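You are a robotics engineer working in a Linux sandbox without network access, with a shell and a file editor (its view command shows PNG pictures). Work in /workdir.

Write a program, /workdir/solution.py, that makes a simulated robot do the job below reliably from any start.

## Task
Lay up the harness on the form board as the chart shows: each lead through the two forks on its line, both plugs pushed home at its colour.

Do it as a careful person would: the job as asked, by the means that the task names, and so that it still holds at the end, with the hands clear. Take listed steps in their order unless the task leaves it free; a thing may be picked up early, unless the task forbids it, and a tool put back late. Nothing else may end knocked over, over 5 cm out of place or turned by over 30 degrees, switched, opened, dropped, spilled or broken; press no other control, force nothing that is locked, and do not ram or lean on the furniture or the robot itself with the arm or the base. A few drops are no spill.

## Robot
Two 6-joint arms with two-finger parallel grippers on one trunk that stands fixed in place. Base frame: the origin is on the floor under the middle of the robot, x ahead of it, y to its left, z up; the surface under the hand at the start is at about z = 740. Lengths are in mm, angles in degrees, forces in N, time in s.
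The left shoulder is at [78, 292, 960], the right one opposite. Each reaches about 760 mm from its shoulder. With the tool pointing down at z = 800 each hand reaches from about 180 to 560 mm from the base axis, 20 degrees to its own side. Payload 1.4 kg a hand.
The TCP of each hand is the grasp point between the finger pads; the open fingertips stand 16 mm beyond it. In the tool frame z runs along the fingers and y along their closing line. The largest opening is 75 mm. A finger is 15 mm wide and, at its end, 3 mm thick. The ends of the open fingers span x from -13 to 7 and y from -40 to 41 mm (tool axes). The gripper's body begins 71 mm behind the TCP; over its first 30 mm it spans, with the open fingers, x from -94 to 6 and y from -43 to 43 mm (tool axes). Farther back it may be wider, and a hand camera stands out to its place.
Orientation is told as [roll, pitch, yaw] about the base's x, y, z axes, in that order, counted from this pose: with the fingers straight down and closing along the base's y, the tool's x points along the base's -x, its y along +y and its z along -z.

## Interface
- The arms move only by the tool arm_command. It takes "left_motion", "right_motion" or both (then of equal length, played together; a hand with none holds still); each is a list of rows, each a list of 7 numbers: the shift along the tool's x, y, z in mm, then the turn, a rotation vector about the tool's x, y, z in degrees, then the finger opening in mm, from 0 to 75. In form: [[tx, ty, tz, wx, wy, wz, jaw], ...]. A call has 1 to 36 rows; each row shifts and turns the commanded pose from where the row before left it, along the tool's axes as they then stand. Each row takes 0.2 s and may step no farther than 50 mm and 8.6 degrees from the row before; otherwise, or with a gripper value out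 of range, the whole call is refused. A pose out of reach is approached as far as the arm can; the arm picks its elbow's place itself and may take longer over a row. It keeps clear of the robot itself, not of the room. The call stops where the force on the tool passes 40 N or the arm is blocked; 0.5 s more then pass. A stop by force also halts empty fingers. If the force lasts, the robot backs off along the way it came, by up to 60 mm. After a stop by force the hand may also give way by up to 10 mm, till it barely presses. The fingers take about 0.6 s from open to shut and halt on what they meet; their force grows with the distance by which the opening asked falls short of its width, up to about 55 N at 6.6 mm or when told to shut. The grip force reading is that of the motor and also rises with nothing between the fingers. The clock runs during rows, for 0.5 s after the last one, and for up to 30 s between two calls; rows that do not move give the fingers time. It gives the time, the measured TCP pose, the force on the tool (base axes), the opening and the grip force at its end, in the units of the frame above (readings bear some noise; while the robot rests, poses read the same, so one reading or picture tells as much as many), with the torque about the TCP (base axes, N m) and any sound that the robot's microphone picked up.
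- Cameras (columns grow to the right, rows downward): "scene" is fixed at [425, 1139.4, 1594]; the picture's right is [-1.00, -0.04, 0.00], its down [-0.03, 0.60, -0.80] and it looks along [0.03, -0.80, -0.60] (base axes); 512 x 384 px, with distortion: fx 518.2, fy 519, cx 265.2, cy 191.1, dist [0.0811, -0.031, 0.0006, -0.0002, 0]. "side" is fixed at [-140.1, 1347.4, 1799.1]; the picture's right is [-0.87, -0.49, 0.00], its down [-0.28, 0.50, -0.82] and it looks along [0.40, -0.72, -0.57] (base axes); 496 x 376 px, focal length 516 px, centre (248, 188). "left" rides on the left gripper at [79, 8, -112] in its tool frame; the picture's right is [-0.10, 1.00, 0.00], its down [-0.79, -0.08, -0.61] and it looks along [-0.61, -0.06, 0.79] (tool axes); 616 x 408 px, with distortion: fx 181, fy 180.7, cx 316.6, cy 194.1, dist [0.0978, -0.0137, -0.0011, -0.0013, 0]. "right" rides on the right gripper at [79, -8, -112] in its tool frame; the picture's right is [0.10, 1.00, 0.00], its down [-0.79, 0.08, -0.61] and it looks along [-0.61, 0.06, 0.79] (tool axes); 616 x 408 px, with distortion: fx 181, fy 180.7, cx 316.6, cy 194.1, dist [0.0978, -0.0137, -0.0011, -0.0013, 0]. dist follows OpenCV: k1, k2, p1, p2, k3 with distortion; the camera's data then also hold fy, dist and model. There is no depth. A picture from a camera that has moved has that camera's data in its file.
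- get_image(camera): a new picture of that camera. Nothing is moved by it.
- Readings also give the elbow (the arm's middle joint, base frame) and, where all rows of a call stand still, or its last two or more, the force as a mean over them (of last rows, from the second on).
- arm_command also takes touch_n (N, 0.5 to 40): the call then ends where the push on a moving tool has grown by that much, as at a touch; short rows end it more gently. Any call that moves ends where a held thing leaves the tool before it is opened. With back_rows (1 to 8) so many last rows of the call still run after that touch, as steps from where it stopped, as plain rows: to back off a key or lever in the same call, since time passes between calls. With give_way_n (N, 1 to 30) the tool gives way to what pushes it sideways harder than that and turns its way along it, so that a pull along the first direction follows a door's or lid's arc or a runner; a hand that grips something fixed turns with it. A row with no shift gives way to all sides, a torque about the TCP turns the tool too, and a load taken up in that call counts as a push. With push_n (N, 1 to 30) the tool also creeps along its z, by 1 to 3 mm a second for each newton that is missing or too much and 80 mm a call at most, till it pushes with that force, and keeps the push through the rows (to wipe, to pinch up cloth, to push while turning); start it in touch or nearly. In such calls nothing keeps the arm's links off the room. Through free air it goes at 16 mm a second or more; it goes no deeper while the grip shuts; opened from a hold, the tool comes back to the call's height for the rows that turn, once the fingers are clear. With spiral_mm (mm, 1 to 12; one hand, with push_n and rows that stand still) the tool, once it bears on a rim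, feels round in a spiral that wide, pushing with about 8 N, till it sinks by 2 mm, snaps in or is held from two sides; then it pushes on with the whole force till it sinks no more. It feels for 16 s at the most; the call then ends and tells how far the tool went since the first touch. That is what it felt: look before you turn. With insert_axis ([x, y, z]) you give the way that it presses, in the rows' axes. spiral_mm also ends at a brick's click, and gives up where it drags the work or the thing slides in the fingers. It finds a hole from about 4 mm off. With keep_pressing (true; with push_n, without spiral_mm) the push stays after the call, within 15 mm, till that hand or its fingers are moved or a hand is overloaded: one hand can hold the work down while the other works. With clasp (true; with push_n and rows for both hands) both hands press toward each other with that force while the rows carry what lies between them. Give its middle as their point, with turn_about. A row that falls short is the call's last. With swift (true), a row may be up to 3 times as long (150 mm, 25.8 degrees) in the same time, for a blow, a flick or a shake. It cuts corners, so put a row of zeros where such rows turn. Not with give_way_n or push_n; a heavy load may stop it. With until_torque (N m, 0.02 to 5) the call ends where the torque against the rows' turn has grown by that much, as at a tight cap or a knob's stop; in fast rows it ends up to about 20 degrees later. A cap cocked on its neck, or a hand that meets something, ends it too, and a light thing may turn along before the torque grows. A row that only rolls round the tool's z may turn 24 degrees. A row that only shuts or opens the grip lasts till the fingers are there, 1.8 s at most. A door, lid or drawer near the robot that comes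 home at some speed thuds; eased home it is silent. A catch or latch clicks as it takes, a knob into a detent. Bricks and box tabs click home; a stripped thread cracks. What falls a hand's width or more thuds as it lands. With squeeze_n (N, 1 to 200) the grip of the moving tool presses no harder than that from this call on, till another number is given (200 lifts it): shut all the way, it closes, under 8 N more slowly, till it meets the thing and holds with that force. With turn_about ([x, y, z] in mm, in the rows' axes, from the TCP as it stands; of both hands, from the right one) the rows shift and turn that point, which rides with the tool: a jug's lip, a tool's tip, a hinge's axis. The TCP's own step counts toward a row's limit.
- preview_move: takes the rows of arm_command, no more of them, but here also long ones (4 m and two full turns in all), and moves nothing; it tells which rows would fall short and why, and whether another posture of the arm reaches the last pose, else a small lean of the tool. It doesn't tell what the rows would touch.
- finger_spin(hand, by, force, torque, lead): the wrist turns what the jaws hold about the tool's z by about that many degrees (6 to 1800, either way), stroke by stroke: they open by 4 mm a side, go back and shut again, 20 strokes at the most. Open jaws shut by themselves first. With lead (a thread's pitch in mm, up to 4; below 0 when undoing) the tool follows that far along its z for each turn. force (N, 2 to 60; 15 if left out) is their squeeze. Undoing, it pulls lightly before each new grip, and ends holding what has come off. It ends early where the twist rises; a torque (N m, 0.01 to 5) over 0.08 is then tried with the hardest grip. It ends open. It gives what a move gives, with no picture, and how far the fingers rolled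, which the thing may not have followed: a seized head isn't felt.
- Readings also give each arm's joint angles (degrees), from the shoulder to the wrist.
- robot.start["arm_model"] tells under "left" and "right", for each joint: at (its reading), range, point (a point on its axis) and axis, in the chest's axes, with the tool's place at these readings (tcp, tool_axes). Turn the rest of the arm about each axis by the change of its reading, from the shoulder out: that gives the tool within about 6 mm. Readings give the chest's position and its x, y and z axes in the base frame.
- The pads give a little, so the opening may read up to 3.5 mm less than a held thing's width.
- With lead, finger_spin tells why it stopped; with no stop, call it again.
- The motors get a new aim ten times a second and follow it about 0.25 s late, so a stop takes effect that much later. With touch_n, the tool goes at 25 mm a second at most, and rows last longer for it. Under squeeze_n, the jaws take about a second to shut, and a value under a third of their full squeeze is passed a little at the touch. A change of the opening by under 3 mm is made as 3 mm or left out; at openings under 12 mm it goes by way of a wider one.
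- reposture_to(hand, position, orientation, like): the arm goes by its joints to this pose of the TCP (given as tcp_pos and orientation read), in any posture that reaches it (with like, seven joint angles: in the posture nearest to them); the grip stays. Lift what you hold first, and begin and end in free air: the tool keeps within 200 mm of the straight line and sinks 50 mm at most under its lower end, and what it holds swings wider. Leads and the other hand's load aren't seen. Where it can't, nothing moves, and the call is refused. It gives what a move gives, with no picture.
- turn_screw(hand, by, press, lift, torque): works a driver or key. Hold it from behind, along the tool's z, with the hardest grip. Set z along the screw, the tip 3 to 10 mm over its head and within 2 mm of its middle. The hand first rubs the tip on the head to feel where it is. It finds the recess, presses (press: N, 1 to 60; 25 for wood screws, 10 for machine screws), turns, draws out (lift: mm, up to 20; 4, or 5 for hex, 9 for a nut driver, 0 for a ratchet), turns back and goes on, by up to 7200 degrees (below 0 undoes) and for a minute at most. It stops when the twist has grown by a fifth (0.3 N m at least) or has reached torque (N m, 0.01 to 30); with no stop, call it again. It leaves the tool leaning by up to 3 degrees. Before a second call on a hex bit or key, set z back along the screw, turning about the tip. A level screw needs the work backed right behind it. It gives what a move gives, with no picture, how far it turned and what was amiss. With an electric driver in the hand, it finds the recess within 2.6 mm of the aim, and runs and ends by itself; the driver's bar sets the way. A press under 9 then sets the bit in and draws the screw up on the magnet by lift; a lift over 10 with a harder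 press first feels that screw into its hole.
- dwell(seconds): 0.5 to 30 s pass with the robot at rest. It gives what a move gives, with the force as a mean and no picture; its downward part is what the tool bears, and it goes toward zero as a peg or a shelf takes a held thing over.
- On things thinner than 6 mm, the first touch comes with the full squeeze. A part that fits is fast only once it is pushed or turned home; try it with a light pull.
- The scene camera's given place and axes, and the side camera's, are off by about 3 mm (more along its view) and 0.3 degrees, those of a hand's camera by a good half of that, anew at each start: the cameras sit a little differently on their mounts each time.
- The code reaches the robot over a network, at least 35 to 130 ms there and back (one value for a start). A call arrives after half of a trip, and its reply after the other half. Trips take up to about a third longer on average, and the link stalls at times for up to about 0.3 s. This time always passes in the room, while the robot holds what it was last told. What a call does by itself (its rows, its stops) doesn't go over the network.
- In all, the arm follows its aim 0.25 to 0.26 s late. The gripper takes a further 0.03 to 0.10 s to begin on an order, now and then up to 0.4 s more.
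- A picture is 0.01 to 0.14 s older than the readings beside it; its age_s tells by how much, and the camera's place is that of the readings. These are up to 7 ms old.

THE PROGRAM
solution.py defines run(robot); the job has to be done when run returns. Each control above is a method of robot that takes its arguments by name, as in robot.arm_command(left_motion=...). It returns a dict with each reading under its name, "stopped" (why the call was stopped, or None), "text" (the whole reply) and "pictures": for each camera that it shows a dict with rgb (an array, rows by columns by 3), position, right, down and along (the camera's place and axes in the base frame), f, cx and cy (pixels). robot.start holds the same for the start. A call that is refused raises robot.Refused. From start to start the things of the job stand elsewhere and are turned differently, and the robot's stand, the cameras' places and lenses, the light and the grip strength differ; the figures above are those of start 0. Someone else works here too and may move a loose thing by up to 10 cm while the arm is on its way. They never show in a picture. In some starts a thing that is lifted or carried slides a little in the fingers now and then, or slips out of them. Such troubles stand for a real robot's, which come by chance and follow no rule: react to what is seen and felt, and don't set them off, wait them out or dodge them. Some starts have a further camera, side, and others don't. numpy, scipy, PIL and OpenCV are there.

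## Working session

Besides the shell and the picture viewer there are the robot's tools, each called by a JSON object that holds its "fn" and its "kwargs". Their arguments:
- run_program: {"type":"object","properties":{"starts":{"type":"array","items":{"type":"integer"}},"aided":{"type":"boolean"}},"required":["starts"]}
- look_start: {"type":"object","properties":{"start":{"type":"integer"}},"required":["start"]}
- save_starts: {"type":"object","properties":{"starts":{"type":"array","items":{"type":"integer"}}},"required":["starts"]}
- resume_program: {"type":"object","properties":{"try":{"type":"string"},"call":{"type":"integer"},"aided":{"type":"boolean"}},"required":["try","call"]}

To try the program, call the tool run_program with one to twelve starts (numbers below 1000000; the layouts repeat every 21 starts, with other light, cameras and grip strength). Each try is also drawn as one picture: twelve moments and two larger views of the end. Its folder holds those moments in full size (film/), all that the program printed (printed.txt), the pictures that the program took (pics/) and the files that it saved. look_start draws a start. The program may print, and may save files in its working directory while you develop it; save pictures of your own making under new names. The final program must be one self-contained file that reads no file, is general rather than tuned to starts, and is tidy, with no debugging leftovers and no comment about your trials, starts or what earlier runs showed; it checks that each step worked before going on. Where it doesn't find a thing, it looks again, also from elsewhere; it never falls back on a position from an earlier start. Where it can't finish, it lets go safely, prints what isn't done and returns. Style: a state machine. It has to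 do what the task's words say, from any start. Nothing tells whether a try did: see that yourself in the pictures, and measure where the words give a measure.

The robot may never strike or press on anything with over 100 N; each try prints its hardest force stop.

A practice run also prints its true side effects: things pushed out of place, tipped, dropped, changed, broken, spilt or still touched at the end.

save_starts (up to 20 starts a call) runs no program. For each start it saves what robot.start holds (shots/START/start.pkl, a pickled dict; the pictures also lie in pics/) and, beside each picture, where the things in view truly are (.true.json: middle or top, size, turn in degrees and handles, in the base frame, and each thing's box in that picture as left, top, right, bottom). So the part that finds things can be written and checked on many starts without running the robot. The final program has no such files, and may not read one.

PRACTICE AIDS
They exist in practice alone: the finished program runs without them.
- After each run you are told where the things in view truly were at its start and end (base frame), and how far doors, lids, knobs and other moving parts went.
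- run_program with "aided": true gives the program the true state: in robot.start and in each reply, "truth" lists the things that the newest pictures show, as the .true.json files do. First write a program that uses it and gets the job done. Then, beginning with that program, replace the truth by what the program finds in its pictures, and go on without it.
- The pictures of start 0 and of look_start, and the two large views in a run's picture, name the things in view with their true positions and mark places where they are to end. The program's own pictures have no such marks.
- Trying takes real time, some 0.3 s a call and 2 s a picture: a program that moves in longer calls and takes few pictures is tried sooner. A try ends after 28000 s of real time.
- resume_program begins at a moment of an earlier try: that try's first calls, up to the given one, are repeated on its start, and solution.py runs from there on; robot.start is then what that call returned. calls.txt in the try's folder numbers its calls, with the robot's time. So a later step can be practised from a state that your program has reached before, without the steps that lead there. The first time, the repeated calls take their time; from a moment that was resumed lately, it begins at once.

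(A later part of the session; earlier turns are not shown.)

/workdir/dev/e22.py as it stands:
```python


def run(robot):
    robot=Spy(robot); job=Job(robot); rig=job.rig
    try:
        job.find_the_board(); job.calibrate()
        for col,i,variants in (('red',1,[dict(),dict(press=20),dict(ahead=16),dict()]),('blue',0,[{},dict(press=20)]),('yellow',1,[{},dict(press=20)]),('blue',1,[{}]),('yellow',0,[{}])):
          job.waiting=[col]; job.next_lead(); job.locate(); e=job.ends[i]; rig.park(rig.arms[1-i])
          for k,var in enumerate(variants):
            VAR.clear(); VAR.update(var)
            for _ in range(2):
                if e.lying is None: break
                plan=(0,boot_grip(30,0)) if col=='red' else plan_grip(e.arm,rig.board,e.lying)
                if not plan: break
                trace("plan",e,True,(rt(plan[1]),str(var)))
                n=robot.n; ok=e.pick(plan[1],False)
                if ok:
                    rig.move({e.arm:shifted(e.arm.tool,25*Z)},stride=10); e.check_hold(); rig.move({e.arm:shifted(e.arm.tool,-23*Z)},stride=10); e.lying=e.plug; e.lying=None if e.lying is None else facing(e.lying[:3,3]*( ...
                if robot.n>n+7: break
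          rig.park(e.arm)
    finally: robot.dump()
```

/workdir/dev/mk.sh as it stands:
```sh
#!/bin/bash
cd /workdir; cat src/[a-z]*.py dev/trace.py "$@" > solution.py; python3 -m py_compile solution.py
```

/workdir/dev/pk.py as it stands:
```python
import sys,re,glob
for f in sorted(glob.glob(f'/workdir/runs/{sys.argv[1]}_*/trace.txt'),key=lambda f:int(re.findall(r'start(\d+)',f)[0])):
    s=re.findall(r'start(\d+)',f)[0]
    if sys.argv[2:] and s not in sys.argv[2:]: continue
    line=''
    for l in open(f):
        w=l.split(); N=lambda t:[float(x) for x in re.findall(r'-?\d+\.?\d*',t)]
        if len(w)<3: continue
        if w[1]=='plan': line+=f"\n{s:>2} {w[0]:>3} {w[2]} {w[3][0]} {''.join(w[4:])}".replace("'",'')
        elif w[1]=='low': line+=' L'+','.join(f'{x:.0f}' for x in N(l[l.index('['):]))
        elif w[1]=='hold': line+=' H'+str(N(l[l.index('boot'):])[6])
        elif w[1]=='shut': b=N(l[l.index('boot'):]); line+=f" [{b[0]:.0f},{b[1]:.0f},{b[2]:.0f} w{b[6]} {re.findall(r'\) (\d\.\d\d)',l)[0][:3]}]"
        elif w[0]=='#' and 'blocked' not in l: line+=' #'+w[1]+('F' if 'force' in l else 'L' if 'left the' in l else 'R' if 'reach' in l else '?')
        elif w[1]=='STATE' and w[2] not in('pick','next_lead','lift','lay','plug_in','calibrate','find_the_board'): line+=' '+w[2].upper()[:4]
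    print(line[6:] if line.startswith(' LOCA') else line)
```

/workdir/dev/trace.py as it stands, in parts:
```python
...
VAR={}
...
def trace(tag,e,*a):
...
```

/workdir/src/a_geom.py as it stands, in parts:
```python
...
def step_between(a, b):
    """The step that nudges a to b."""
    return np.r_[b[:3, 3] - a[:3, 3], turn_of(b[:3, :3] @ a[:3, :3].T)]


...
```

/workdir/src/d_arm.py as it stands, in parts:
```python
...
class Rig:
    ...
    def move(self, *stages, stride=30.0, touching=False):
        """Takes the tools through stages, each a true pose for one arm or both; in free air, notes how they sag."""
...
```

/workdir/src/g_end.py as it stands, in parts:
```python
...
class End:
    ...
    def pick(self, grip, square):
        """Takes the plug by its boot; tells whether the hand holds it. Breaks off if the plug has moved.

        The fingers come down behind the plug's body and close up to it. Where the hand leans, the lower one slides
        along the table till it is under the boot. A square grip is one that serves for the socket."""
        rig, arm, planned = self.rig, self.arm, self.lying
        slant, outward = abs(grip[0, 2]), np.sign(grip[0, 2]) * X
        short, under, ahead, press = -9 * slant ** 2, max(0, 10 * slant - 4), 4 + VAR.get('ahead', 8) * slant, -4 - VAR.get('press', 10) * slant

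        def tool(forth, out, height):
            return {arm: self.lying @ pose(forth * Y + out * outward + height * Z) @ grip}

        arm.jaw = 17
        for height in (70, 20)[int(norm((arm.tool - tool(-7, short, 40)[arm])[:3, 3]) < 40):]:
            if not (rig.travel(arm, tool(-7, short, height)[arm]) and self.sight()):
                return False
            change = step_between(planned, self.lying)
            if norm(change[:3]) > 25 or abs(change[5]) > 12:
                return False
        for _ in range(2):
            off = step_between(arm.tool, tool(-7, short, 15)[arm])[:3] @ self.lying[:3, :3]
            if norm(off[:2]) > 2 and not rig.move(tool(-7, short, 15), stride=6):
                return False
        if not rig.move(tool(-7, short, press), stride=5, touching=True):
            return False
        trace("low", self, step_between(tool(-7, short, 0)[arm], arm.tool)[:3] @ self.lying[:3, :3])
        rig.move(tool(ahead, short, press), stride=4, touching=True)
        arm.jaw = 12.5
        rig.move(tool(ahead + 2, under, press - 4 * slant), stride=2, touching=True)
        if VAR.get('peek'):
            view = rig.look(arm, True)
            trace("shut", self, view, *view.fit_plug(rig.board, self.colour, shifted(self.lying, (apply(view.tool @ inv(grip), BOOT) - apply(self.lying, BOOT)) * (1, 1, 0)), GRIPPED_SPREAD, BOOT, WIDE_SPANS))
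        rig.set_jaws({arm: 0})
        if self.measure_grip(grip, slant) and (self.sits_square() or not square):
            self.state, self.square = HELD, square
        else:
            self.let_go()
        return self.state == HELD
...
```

```bash
cd /workdir && python3 dev/pk.py 024 | cut -c1-150
```

```text
 1  12 rB T (-30/0,{}) L-1,-1,-2 [5,0,10 w6.5 0.9] H6.5
 1  27 rB T (-30/0,"{press:20}") L0,-1,-1 [8,0,13 w4.3 0.9] H4.3
 1  39 rB T (-30/0,"{ahead:16}") L1,-1,0 [5,0,11 w6.5 0.9] H6.5
 1  51 rB T (-30/0,{}) L0,-1,-1 [4,0,12 w6.1 0.9] H6.1
 1  70 bA T (-25/0,{})
 1  73 bA T (25/0,{}) L-2,-0,-1 [8,-0,12 w5.0 1.0] H5.0
 1  88 bA T (25/0,"{press:20}") L-1,1,-1 [7,-1,12 w5.4 0.9] H5.4
 1 107 yB T (-45/-20,{})
 1 109 yB T (-40/-10,{})
 1 111 yB T (-50/-20,"{press:20}") L-6,-4,2 [9,1,14 w1.8 0.9]
 1 130 bB T (-25/0,{}) L0,2,-3 [3,0,9 w6.8 0.9] H6.8
 1 156 yA T (55/0,{}) L5,2,1 [2,-1,13 w0.0 0.0]

 6  12 rB T (-30/0,{}) L-1,1,-2 [4,-0,10 w6.8 0.9] H6.8
 6  27 rB T (-30/0,"{press:20}") L-0,0,-1 #34F [8,-0,12 w5.3 0.8] H5.3
 6  42 rB T (-30/0,"{ahead:16}") L-0,-0,-0 #48F [4,-0,11 w6.8 0.8] H6.8
 6  56 rB T (-30/0,{}) L-1,-0,-1 [7,-0,10 w5.7 0.9] H5.7
 6  75 bA T (40/0,{}) L3,0,1 [2,-1,12 w7.2 0.9] H6.5
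 6  90 bA T (40/0,"{press:20}") L6,-2,2 [6,-1,11 w5.7 0.7] H5.7
 6 115 yB T (-55/0,{}) L-4,-2,-1 [4,0,11 w6.8 0.9] H6.8
 6 130 yB T (-50/-10,"{press:20}") L-6,0,0 [6,-2,18 w0.0 0.9]
 6 147 bB T (-30/0,{}) L-3,-0,-1 [3,0,10 w7.2 0.9] H7.2
 6 169 yA T (40/0,{}) L5,-1,-0 [3,-0,11 w7.2 0.9] H7.2

13  12 rB T (-30/0,{}) L0,1,-1 [3,1,13 w6.8 0.9] H6.8
13  26 rB T (-30/0,"{press:20}") L-2,-0,-1 [6,0,12 w5.6 0.8] H5.6
13  39 rB T (-30/0,"{ahead:16}") L0,-0,-1 [2,0,12 w6.8 0.9] H6.8
13  53 rB T (-30/0,{}) L-0,1,-2 [3,0,13 w6.4 0.8] H6.4
13  73 bA T (50/0,{}) L5,-2,4 [2,-0,13 w6.8 0.9] H6.8
13  88 bA T (50/0,"{press:20}") L7,0,4 [4,-0,13 w6.4 0.9] H6.4
13 108 yB T (-50/-10,{}) L-5,-1,3 [4,0,14 w6.0 0.9] H6.0
13 123 yB T (-50/-20,"{press:20}") L-6,-1,2 [4,0,13 w6.0 0.8] H6.0
13 142 bB T (-45/0,{}) L-3,0,0 [3,-0,11 w7.2 0.9] H7.2
13 163 yA T (20/0,{}) L-0,1,-2 [3,-0,9 w7.2 1.0] H7.2

17  13 rB T (-30/0,{}) L0,3,-2 [3,0,11 w7.0 0.9] H7.0
17  27 rB T (-30/0,"{press:20}") L1,-1,-2 [8,0,10 w5.1 0.9] H5.1
17  39 rB T (-30/0,"{ahead:16}") L-1,2,-1 [4,0,10 w6.8 0.9] H6.8
17  52 rB T (-30/0,{}) L1,1,-1 [6,0,10 w6.0 0.9] H6.0
17  70 bA T (55/0,{}) L3,-0,4 [2,-0,14 w7.0 0.9] H7.0
17  85 bA T (65/0,"{press:20}") L8,-0,4 [2,0,14 w6.8 0.9] H6.6
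17 104 yB T (-45/-10,{}) L-5,-2,2 [3,1,14 w6.5 0.9] H6.5
17 118 yB T (-50/0,"{press:20}") L-7,-1,1 [5,0,12 w6.0 0.9] H5.8
17 138 bB T (-40/0,{}) L-5,0,-1 [3,0,10 w7.1 0.9] H7.1
17 158 yA T (35/0,{}) L-1,1,-0 [2,-0,12 w7.0 0.9] H7.0
```

```bash
cd /workdir && python3 - <<'E'
s=open('src/g_end.py').read()
a=s.index("        if not rig.move(tool(-7, short, press)"); b=s.index("        if VAR.get('peek')")
s=s[:a]+'''        glide = VAR.get('glide', 2)
        if not rig.move(tool(-7, short, glide), stride=5):
            return False
        trace("low", self, step_between(tool(-7, short, glide)[arm], arm.tool)[:3] @ self.lying[:3, :3])
        rig.move(tool(ahead, short, glide), tool(ahead + VAR.get('more', 1), short, press), stride=3, touching=True)
        arm.jaw = 12.5
        rig.move(tool(ahead + VAR.get('more', 1), under, press - 4 * slant), stride=2, touching=True)
'''+s[b:]
s=s.replace("VAR.get('ahead', 8)","VAR.get('ahead', 2)").replace("VAR.get('press', 10)","VAR.get('press', 6)")
open('src/g_end.py','w').write(s)
s=open('dev/e22.py').read()
s=s.replace("""(('red',1,[dict(),dict(press=20),dict(ahead=16),dict()]),('blue',0,[{},dict(press=20)]),('yellow',1,[{},dict(press=20)]),('blue',1,[{}]),('yellow',0,[{}]))""",
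"""(('red',1,[dict(),dict(more=4),dict(press=0),dict(glide=4,more=3),dict(press=0,more=4),dict(peek=1)]),('blue',0,[{}]),('yellow',1,[{}]),('blue',1,[{}]))""")
s=s.replace("if robot.n>n+7: break","if robot.n>n+6: break")
open('dev/e22.py','w').write(s)
E
bash dev/mk.sh dev/e22.py
```

```text
(no output)
```

{"fn": "run_program", "kwargs": {"starts": [13,17,1,6], "aided": true}}

```text
start 13: the program ran to its end; ended at 186 s after 151 calls; force stops 0; side effects: none; picture: runs/025_start13/film.png
truly, at the start (base frame, mm): red lead middle [384.0, 209.0, 743.0]; red plug middle [402.0, 454.0, 747.0], turned -4.0 degrees; red plug middle [365.0, -35.0, 747.0], turned 176.0 degrees; blue lead middle [745.0, -48.0, 743.0]; blue plug middle [758.0, 259.0, 747.0], turned -2.0 degrees; blue plug middle [732.0, -355.0, 747.0], turned 178.0 degrees; yellow lead middle [671.0, 187.0, 743.0]; yellow plug middle [618.0, 479.0, 747.0], turned 10.0 degrees; yellow plug middle [724.0, -106.0, 747.0], turned -170.0 degrees; green lead middle [404.0, -180.0, 743.0]; green plug middle [398.0, 55.0, 747.0], turned 2.0 degrees; green plug middle [411.0, -415.0, 747.0], turned -178.0 degrees
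truly, at the end (base frame, mm): red lead middle [386.0, 153.0, 743.0]; red plug middle [398.0, 398.0, 747.0], turned -3.0 degrees; red plug middle [377.0, -92.0, 747.0], turned 178.0 degrees; blue lead middle [749.0, -53.0, 743.0]; blue plug middle [768.0, 254.0, 747.0], turned -5.0 degrees; blue plug middle [749.0, -360.0, 747.0], turned -175.0 degrees; yellow lead middle [673.0, 185.0, 743.0]; yellow plug middle [618.0, 477.0, 747.0], turned 10.0 degrees; yellow plug middle [730.0, -106.0, 747.0], turned -172.0 degrees; green lead middle [404.0, -180.0, 743.0]; green plug middle [398.0, 55.0, 747.0], turned 2.0 degrees; green plug middle [411.0, -415.0, 747.0], turned -178.0 degrees
real 250

start 17: the program ran to its end; ended at 188 s after 153 calls; force stops 0; side effects: none; picture: runs/025_start17/film.png
truly, at the start (base frame, mm): red lead middle [353.0, 167.0, 743.0]; red plug middle [357.0, 412.0, 747.0], turned -1.0 degrees; red plug middle [349.0, -78.0, 747.0], turned 179.0 degrees; blue lead middle [757.0, -38.0, 743.0]; blue plug middle [795.0, 267.0, 747.0], turned -7.0 degrees; blue plug middle [719.0, -343.0, 747.0], turned 173.0 degrees; yellow lead middle [705.0, 202.0, 743.0]; yellow plug middle [696.0, 499.0, 747.0], turned 2.0 degrees; yellow plug middle [714.0, -95.0, 747.0], turned -178.0 degrees; green lead middle [391.0, -127.0, 743.0]; green plug middle [386.0, 109.0, 747.0], turned 1.0 degrees; green plug middle [396.0, -362.0, 747.0], turned -179.0 degrees
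truly, at the end (base frame, mm): red lead middle [353.0, 110.0, 743.0]; red plug middle [356.0, 355.0, 747.0], turned 0.0 degrees; red plug middle [341.0, -135.0, 747.0], turned 175.0 degrees; blue lead middle [758.0, -45.0, 743.0]; blue plug middle [804.0, 259.0, 747.0], turned -9.0 degrees; blue plug middle [715.0, -350.0, 747.0], turned 172.0 degrees; yellow lead middle [706.0, 197.0, 743.0]; yellow plug middle [697.0, 494.0, 747.0], turned 2.0 degrees; yellow plug middle [713.0, -100.0, 747.0], turned -179.0 degrees; green lead middle [391.0, -127.0, 743.0]; green plug middle [386.0, 109.0, 747.0], turned 1.0 degrees; green plug middle [396.0, -362.0, 747.0], turned -179.0 degrees
real 251

start 1: the program ran to its end; ended at 202 s after 163 calls; force stops 0; side effects: none; picture: runs/025_start1/film.png
truly, at the start (base frame, mm): red lead middle [360.0, 209.0, 743.0]; red plug middle [366.0, 454.0, 747.0], turned -1.0 degrees; red plug middle [354.0, -36.0, 747.0], turned 179.0 degrees; blue lead middle [660.0, -74.0, 743.0]; blue plug middle [661.0, 233.0, 747.0], turned 0.0 degrees; blue plug middle [658.0, -381.0, 747.0], turned 180.0 degrees; yellow lead middle [749.0, 187.0, 743.0]; yellow plug middle [784.0, 482.0, 747.0], turned -7.0 degrees; yellow plug middle [713.0, -108.0, 747.0], turned 173.0 degrees; green lead middle [393.0, -187.0, 743.0]; green plug middle [384.0, 48.0, 747.0], turned 2.0 degrees; green plug middle [402.0, -422.0, 747.0], turned -178.0 degrees
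truly, at the end (base frame, mm): red lead middle [355.0, 147.0, 743.0]; red plug middle [365.0, 392.0, 747.0], turned -2.0 degrees; red plug middle [334.0, -97.0, 747.0], turned 173.0 degrees; blue lead middle [658.0, -80.0, 743.0]; blue plug middle [659.0, 228.0, 747.0], turned 0.0 degrees; blue plug middle [653.0, -387.0, 747.0], turned 178.0 degrees; yellow lead middle [748.0, 184.0, 743.0]; yellow plug middle [783.0, 479.0, 747.0], turned -7.0 degrees; yellow plug middle [713.0, -111.0, 747.0], turned 176.0 degrees; green lead middle [393.0, -187.0, 743.0]; green plug middle [384.0, 48.0, 747.0], turned 2.0 degrees; green plug middle [402.0, -422.0, 747.0], turned -178.0 degrees
real 259

start 6: the program ran to its end; ended at 187 s after 152 calls; force stops 0; side effects: none; picture: runs/025_start6/film.png
truly, at the start (base frame, mm): red lead middle [355.0, 114.0, 743.0]; red plug middle [351.0, 359.0, 747.0], turned 1.0 degrees; red plug middle [359.0, -131.0, 747.0], turned -179.0 degrees; blue lead middle [703.0, -48.0, 743.0]; blue plug middle [729.0, 258.0, 747.0], turned -5.0 degrees; blue plug middle [678.0, -354.0, 747.0], turned 175.0 degrees; yellow lead middle [745.0, 137.0, 743.0]; yellow plug middle [740.0, 434.0, 747.0], turned 1.0 degrees; yellow plug middle [749.0, -160.0, 747.0], turned -179.0 degrees; green lead middle [387.0, -196.0, 743.0]; green plug middle [395.0, 39.0, 747.0], turned -2.0 degrees; green plug middle [380.0, -431.0, 747.0], turned 178.0 degrees
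truly, at the end (base frame, mm): red lead middle [359.0, 56.0, 743.0]; red plug middle [352.0, 301.0, 747.0], turned 2.0 degrees; red plug middle [364.0, -189.0, 747.0], turned -179.0 degrees; blue lead middle [707.0, -46.0, 743.0]; blue plug middle [735.0, 260.0, 747.0], turned -2.0 degrees; blue plug middle [679.0, -352.0, 747.0], turned 176.0 degrees; yellow lead middle [751.0, 137.0, 743.0]; yellow plug middle [740.0, 433.0, 747.0], turned 2.0 degrees; yellow plug middle [776.0, -159.0, 747.0], turned -172.0 degrees; green lead middle [387.0, -196.0, 743.0]; green plug middle [395.0, 39.0, 747.0], turned -2.0 degrees; green plug middle [380.0, -431.0, 747.0], turned 178.0 degrees
real 257
```

```bash
cd /workdir && python3 dev/pk.py 025 | cut -c1-150
```

```text
 1  18 rB T (-30/0,{}) L-0,-1,1 [2,0,13 w6.8 0.9] H6.8
 1  34 rB T (-30/0,"{more:4}") L0,-1,0 [4,0,10 w7.2 0.9] H7.2
 1  47 rB T (-30/0,"{press:0}") L-0,-1,1 [3,-0,11 w6.8 0.9] H6.8
 1  59 rB T (-30/0,"{glide:4,more:3}") L-0,-2,1 [4,0,11 w6.8 0.9] H6.8
 1  71 rB T (-30/0,"{press:0,more:4}") L-0,-1,1 [4,-0,10 w6.8 0.9] H6.8
 1  83 rB T (-30/0,"{peek:1}") L-0,-1,1 [3,-2,12 w13.0 0.8] [4,-0,11 w6.5 0.6] H6.5
 1 102 bA T (-25/0,{})
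 1 105 bA T (25/0,{}) L1,-0,3 [3,-0,12 w7.2 0.9] H7.2
 1 126 yB T (-45/-20,{}) L-2,-3,10 [6,0,20 w1.8 0.9]
 1 148 bB T (-25/0,{}) L0,1,-1 [3,0,8 w6.8 0.9] H6.8

 6  12 rB T (-30/0,{}) L-0,-2,2 [4,-0,10 w6.8 0.9] H6.8
 6  28 rB T (-30/0,"{more:4}") L0,2,-0 [4,0,10 w6.8 0.8] H6.8
 6  40 rB T (-30/0,"{press:0}") L1,1,-1 [4,-0,11 w6.8 0.9] H6.8
 6  53 rB T (-30/0,"{glide:4,more:3}") L1,1,-1 [4,-0,11 w7.2 0.9] H7.2
 6  65 rB T (-30/0,"{press:0,more:4}") L-0,1,-1 [4,0,10 w6.8 0.8] H6.8
 6  78 rB T (-30/0,"{peek:1}") L1,0,-1 [4,-2,11 w12.9 0.8] [4,0,10 w6.8 0.9] H6.8
 6  97 bA T (40/0,{}) L2,-2,1 [4,-0,12 w6.5 0.9] H6.5
 6 117 yB T (-55/0,{}) L-1,-1,3 [2,-9,19 w0.0 0.8]
 6 135 bB T (-30/0,{}) L-0,0,2 [3,0,10 w7.2 0.9] H7.2

13  12 rB T (-30/0,{}) L-1,0,1 [3,0,12 w6.8 0.9] H6.8
13  28 rB T (-30/0,"{more:4}") L0,2,-2 [3,1,12 w6.8 0.9] H6.8
13  40 rB T (-30/0,"{press:0}") L-2,-1,2 [3,1,12 w6.8 0.9] H6.8
13  52 rB T (-30/0,"{glide:4,more:3}") L-1,-0,2 [1,0,16 w7.2 0.8] H7.2
13  64 rB T (-30/0,"{press:0,more:4}") L0,-0,0 [4,0,12 w6.8 0.9] H6.8
13  77 rB T (-30/0,"{peek:1}") L-1,-0,0 [3,-2,11 w12.4 0.8] [3,0,12 w6.8 0.9] H6.8
13  97 bA T (50/0,{}) L0,-0,3 [2,-0,14 w7.2 0.9] H7.2
13 117 yB T (-50/-10,{}) L-1,-0,2 [4,0,13 w6.0 0.9] H6.0
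13 138 bB T (-45/0,{}) L-0,1,0 [2,4,20 w0.0 0.9]

17  12 rB T (-30/0,{}) L-0,2,-0 [3,0,11 w7.0 0.9] H7.0
17  26 rB T (-30/0,"{more:4}") L1,0,2 [3,-0,11 w7.0 0.9] H7.0
17  38 rB T (-30/0,"{press:0}") L-0,3,-1 [3,-0,11 w7.0 0.9] H7.0
17  50 rB T (-30/0,"{glide:4,more:3}") L1,1,-0 [3,-0,11 w7.0 0.9] H7.0
17  62 rB T (-30/0,"{press:0,more:4}") L0,-0,1 [3,-0,11 w7.0 0.9] H6.8
17  74 rB T (-30/0,"{peek:1}") L0,1,1 [3,-2,12 w12.9 0.9] [3,-0,11 w7.0 0.9] H7.0
17  94 bA T (55/0,{}) L3,-2,8 [3,-0,14 w6.6 0.9] H6.6
17 116 yB T (-45/-10,{}) L-5,-0,7 [4,0,14 w5.8 0.9] H5.8
17 138 bB T (-40/0,{}) L-5,-0,3 [3,0,11 w7.0 0.9] H7.0
```

```bash
cd /workdir; ls; wc -l src/*; cat dev/mk.sh; cat dev/main.py; cat dev/trace.py
```

```text
__pycache__
dev
pics
runs
shots
solution.py
src
start0
tmp
  130 src/a_geom.py
   56 src/b_board.py
  272 src/c_view.py
  278 src/d_arm.py
   93 src/e_plan.py
  108 src/f_find.py
  230 src/g_end.py
  215 src/h_job.py
 1382 total
#!/bin/bash
cd /workdir; cat src/[a-z]*.py dev/trace.py "$@" > solution.py; python3 -m py_compile solution.py


def run(robot):
    robot=Spy(robot); job=Job(robot)
    try:
        job.run()
        robot.get_image(camera='scene')
        if robot.truth:
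            out=''
            for col in COLOURS:
                for i,S in enumerate(socket_poses(col)):
                    S=pose([530,50*round(job.rig.board[1,3]/50),752])@S; t=robot.plug(col,S[:3,3])
                    out+=f" {col[0]}{'AB'[i]} "+('?' if not t else f"{apply(inv(S),t['centre'])[1]-2:.0f}")
            note(out)
        note('calls',robot.n,'time',round(job.rig.arms[0].time),'states',sum('STATE' in l for l in robot.lines))
    finally: robot.dump()
import pickle,time
np.set_printoptions(precision=1,suppress=True,linewidth=200)
SPY=None
VAR={}
class Spy:
    def __init__(s,robot):
        global SPY; SPY=s
        s.robot=robot; s.start=robot.start; s.Refused=robot.Refused; s.log=[]; s.truth=robot.start.get('truth'); s.n=0; s.t0=time.time(); s.ev=[]; s.lines=[]
    def __getattr__(s,name):
        f=getattr(s.robot,name)
        def g(**kw):
            r=f(**kw); s.n+=1
            if r.get('truth'): s.truth=r['truth']
            s.log.append((name,kw,{k:v for k,v in r.items() if k!='pictures'}))
            if name!='get_image' and name!='preview_move':
                ex=[l for l in r['text'].split('\n') if l.split(':')[0] not in r and 'joints allow' not in l]
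                ex+=[f'{k}: {v}' for k,v in r.items() if 'reach' in k]
                if r['stopped'] or ex or r.get('heard') not in (None,'snap'): say('   #',s.n,r['stopped'],[x[:150] for x in ex],r.get('heard'))
            return r
        return g
    def dump(s): open('trace.txt','w').write('\n'.join(s.lines)+'\n'); pickle.dump(s.log,open('log.pkl','wb')); pickle.dump(s.ev,open('ev.pkl','wb')); print('real',round(time.time()-s.t0))
    def plug(s,col,near):
        if not s.truth: return None
        T=s.truth['things'] if isinstance(s.truth,dict) else s.truth
        T=[t for t in T if t['name']==col+' plug']
        return min(T,key=lambda t:norm(np.array(t['centre'])-near)) if T else None
def tplug(t):
    R=turn(t['yaw']*Z); return pose(np.array(t['centre'])+[0,0,.5]-2*R[:,1],R)
R0=np.array([[0,1,0],[1,0,0],[0,0,-1.]])
def rt(G): return f"{np.degrees(np.arctan2(G[0,2],-G[2,2])):.0f}/{np.degrees(np.arcsin(G[1,2])):.0f}"
def trace(tag,e,*a):
    name=e.colour[0]+'AB'[e.index] if hasattr(e,'index') else ''
    if tag=='settle': SPY.lines.append(f'{SPY.n} ~ {a[0]}'); return
    if a and isinstance(a[0],View):
        v,p,s=a[:3]; t=SPY.plug(e.colour,p[:3,3]); H=inv(v.tool)@p
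        SPY.ev.append((SPY.n,tag,e.colour,e.index,v.camera,v.tool,p,s,t,e.rig.board))
        d=''
        off=e.rig.board[:3,3]-[530,50*round(e.rig.board[1,3]/50),752]; TB=pose(e.rig.board[:3,3]-off); p=TB@inv(e.rig.board)@p
        if t: d=f"err {apply(p,[0,2,0])-t['centre']} y{(np.degrees(np.arctan2(-p[0,1],p[1,1]))-t['yaw']+180)%360-180:.0f} p{180-np.degrees(np.arccos(p[2,1]))-t['tilt']:.0f}"
        if t and tag=='nose':
            ax=turn(t['yaw']*Z)@turn((t['tilt']-90)*X)@Y; d+=f" TRUE {apply(inv(TB@inv(e.rig.board)@e.socket),t['centre']+24*ax)-14*Y} p{t['tilt']-90}"
        h=f"boot {apply(H,BOOT)} {turn_of(H[:3,:3]@R0)} w {e.arm.width}" if tag in('shut','hold') else ''
        say(SPY.n,tag,name,v.counts,f'{s:.2f}',h,d,*[round(float(x),1) if isinstance(x,float) else x for x in a[3:]])
    else: say(SPY.n,tag,name,*a)
def say(*a): SPY.lines.append(' '.join(map(str,a)))
def note(*a): say(*a); print(*a)
```

```bash
cd /workdir; cat src/a_geom.py src/b_board.py
```

```text
import itertools

import cv2
import numpy as np
from scipy.spatial.transform import Rotation

# ---------------------------------------------------------------- poses (4 x 4, mm and degrees)

X, Y, Z = np.eye(3)
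DOWN = np.diag([-1.0, 1.0, -1.0])


def turn(vector):
    """Rotation matrix of a rotation vector in degrees."""
    return cv2.Rodrigues(np.radians(np.asarray(vector, float)))[0]


def turn_of(matrix):
    return np.degrees(Rotation.from_matrix(matrix).as_rotvec())


def pose(position=(0, 0, 0), rotation=np.eye(3)):
    out = np.eye(4)
    out[:3, :3], out[:3, 3] = rotation, position
    return out


def inv(t):
    return pose(-t[:3, :3].T @ t[:3, 3], t[:3, :3].T)


def apply(t, points):
    return np.asarray(points, float) @ t[:3, :3].T + t[:3, 3]


def shifted(t, shift):
    return pose(t[:3, 3] + shift, t[:3, :3])


def nudged(t, step):
    """The pose shifted by step[:3] and turned about its own origin by step[3:], in outer axes."""
    return pose(t[:3, 3] + step[:3], turn(step[3:]) @ t[:3, :3])


def step_between(a, b):
    """The step that nudges a to b."""
    return np.r_[b[:3, 3] - a[:3, 3], turn_of(b[:3, :3] @ a[:3, :3].T)]


def norm(v):
    return np.linalg.norm(v, axis=-1)


def unit(v):
    v = np.asarray(v, float)
    return v / np.maximum(norm(v), 1e-9)[..., None]


def ray_hits_boxes(origins, directions, boxes, reach=np.inf):
    """Whether each ray meets one of the axis-parallel boxes (n, 2, 3) within reach times its direction."""
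    d = np.where(np.abs(directions) < 1e-9, 1e-9, directions)[:, None]
    o = np.broadcast_to(origins, directions.shape)[:, None]
    t0, t1 = (boxes[None, :, 0] - o) / d, (boxes[None, :, 1] - o) / d
    enter, leave = np.minimum(t0, t1).max(2), np.maximum(t0, t1).min(2)
    return ((leave > np.maximum(enter, 0)) & (enter < reach)).any(1)


# ---------------------------------------------------------------- the arms' kinematics

JOINT_RANGE = np.array([[-148, 173], [-88, 118], [2, 175], [-88, 88], [2, 178], [-118, 118]], float)
SHOULDER_OUT, UPPER_ARM, FOREARM, WRIST = 20.0, 264.0, np.array([245.0, 0, 60.0]), 74.0
HAND = np.array([-44.0, 0, -166.3])
FOREARM_LENGTH = float(norm(FOREARM))
FOREARM_ANGLE = float(np.degrees(np.arctan2(FOREARM[2], FOREARM[0])))
FULL_STRETCH = UPPER_ARM + FOREARM_LENGTH
FINGERTIP, FINGER_EDGE, WIDEST = 16.0, 5.5, 75.0


class Chain:
    """Forward and inverse kinematics of one arm."""

    def __init__(self, base, mirror):
        self.base, self.mirror = np.asarray(base, float), mirror

    def frames(self, q):
        """Points and axes of the six joints, and the tool's pose."""
        m = self.mirror
        axes = (m * Z, Y, Y, Y, -m * X, -m * Z)
        links = (SHOULDER_OUT * X, UPPER_ARM * Z, FOREARM, -WRIST * Z, 0 * Z, HAND)
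        p, r, points, directions = self.base, np.eye(3), [], []
        for axis, angle, link in zip(axes, q - np.array([0, 0, 90, 90, 90, 0]), links):
            points.append(p)
            directions.append(r @ axis)
            r = r @ turn(axis * angle)
            p = p + r @ link
        return np.array(points), np.array(directions), pose(p, r @ DOWN)

    def forward(self, q):
        return self.frames(q)[2]

    def jacobian(self, q, point=None):
        """Motion of a point on the tool (mm) and the tool's turn (degrees) for a degree of each joint."""
        points, axes, tool = self.frames(q)
        point = tool[:3, 3] if point is None else point
        return np.hstack([np.radians(np.cross(axes, point - points)), axes]).T

    def solve(self, tool):
        """Joint angles for a pose, and how far the wrist stands from the shoulder."""
        r = tool[:3, :3] @ DOWN
        wrist = tool[:3, 3] - r @ HAND - self.base
        heading = np.degrees(np.arctan2(wrist[1], wrist[0]))
        back = turn(-heading * Z)
        m = back @ r
        pitch, side, roll = np.degrees([np.arctan2(m[0, 2], m[2, 2]), -np.arcsin(np.clip(m[1, 2], -1, 1)),
                                        np.arctan2(m[1, 0], m[1, 1])])
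        w = back @ wrist + turn(pitch * Y) @ (WRIST * Z) - SHOULDER_OUT * X
        stretch = np.hypot(w[0], w[2])
        cosine = (stretch ** 2 - UPPER_ARM ** 2 - FOREARM_LENGTH ** 2) / (2 * UPPER_ARM * FOREARM_LENGTH)
        bend = np.arccos(np.clip(cosine, -1, 1))
        lead = np.arctan2(FOREARM_LENGTH * np.sin(bend), UPPER_ARM + FOREARM_LENGTH * np.cos(bend))
        q2, q3 = np.degrees(np.arctan2(w[0], w[2]) - lead), np.degrees(bend) + FOREARM_ANGLE
        return np.array([self.mirror * heading, q2, q3, pitch + 180 - q2 - q3,
                         90 - self.mirror * side, -self.mirror * roll]), stretch

    def margin(self, tool):
        """How well a pose lies in reach: the least travel that a joint, or the stretched arm, has to spare."""
        q, stretch = self.solve(tool)
        return min((FULL_STRETCH - stretch) / 2.5, np.min(q - JOINT_RANGE[:, 0]), np.min(JOINT_RANGE[:, 1] - q))


# ---------------------------------------------------------------- the form board and the plugs
# Board frame: origin in the middle of the board's top, y along it towards the socket strip.

COLOURS = ("red", "green", "blue", "yellow")
BOARD_HALF = np.array([104.8, 329.6])
BOARD_THICKNESS = 12.0
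HOUSING_HEIGHT, HOUSING_DEPTH, HOUSING_HALF_WIDTH, STRIP_HALF_WIDTH = 38.0, 34.0, 20.0, 88.0
HOLE_HEIGHT, HOLE_HALF = 20.0, (7.3, 4.7)
FORKS = np.array([[0.0, 120.0], [40.0, -20.0], [-40.0, -20.0]])
# For each line: its socket in the strip, its second fork, its single socket, and its offset in the forks.
LINES = {"red": ((22, 269.8), 1, (78, -170.2), 5.0), "blue": ((-66, 269.8), 1, (28, -280.2), 1.6),
         "yellow": ((66, 269.8), 2, (-26, -260.2), -1.7), "green": ((-22, 269.8), 2, (-78, -150.2), -5.3)}
HOUSINGS = np.array([[(-STRIP_HALF_WIDTH, 269.8, 0), (STRIP_HALF_WIDTH, 269.8 + HOUSING_DEPTH, HOUSING_HEIGHT)]]
                    + [[(x - HOUSING_HALF_WIDTH, y - HOUSING_DEPTH, 0), (x + HOUSING_HALF_WIDTH, y, HOUSING_HEIGHT)]
                       for _, _, (x, y), _ in LINES.values()])

# Plug frame: origin in the middle of the body, y towards the nose, z through the broad face.
BODY_HALF, NOSE_LENGTH = np.array([10.0, 14.0, 7.5]), 12.0
BOOT, NOSE_TIP = -(BODY_HALF[1] + 4) * Y, (BODY_HALF[1] + NOSE_LENGTH) * Y
# The body, the nose up to its chamfer, and the boot; and the dark face of the nose's tip.
PLUG_BOXES = np.array([[-BODY_HALF, BODY_HALF], [(-7, 14, -4.5), (7, 24.5, 4.5)], [(-4.5, -28, -4.5), (4.5, -14, 4.5)]])
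BODY_ROUNDING, NOSE_ROUNDING, TIP_HALF = 1.4, 0.1, (4.0, 2.5)
# From the middle of one plug's body to the other's.
LEAD_LENGTH = {"red": 486.0, "green": 466.0, "blue": 611.0, "yellow": 591.0}


def board_marks():
    """Points on the board's lines and edges: place, way along, way to the marked side, kind, colour."""
    marks = []

    def stroke(a, b, side, kind, colour, count, margin):
        a, b = np.asarray(a, float), np.asarray(b, float)
        for t in np.linspace(margin, 1 - margin, count):
            marks.append((a + (b - a) * t, unit(b - a), side, kind, colour))

    def rectangle(middle, u, v, inward, kind, colour, counts, margin=0.2):
        for a, b, count in ((u, v, counts[0]), (-u, v, counts[0]), (v, u, counts[1]), (-v, u, counts[1])):
            stroke(middle + a - b, middle + a + b, -inward * unit(a), kind, colour, count, margin)

    rectangle(0 * Z, BOARD_HALF[0] * X, BOARD_HALF[1] * Y, 1, "rim", "white", (60, 24), 0.02)
    for colour, (a, fork, b, offset) in LINES.items():
        line = [a, (a[0], a[1] - 36), FORKS[0] + (offset, 0), FORKS[fork] + (0.9 * offset, 0), (b[0], b[1] + 36), b]
        for i, (count, margin) in enumerate(((4, 0.15), (10, 0.22), (10, 0.18), (12, 0.15), (4, 0.15))):
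            stroke([*line[i], 0], [*line[i + 1], 0], X, "line", colour, count, margin)
        for (x, y), way in ((a, 1), (b, -1)):
            rectangle(np.array([x, y + 11.2 * way, HOUSING_HEIGHT + 0.3]), 13.05 * X, 9.1 * Y, 1, "label", colour, (5, 7))
            rectangle(np.array([x, y, HOLE_HEIGHT]), HOLE_HALF[0] * X, HOLE_HALF[1] * Z, -1, "hole", "grey", (3, 3))
    for fork, angle in itertools.product(FORKS, np.arange(16) * 22.5 + 11):
        out = turn(angle * Z) @ X
        marks.append((np.r_[fork, 0.8] + 16 * out, np.cross(Z, out), out, "foot", "white"))
    return [np.array(column) for column in zip(*marks)]


MARK_POINT, MARK_ALONG, MARK_SIDE, MARK_KIND, MARK_COLOUR = board_marks()
```

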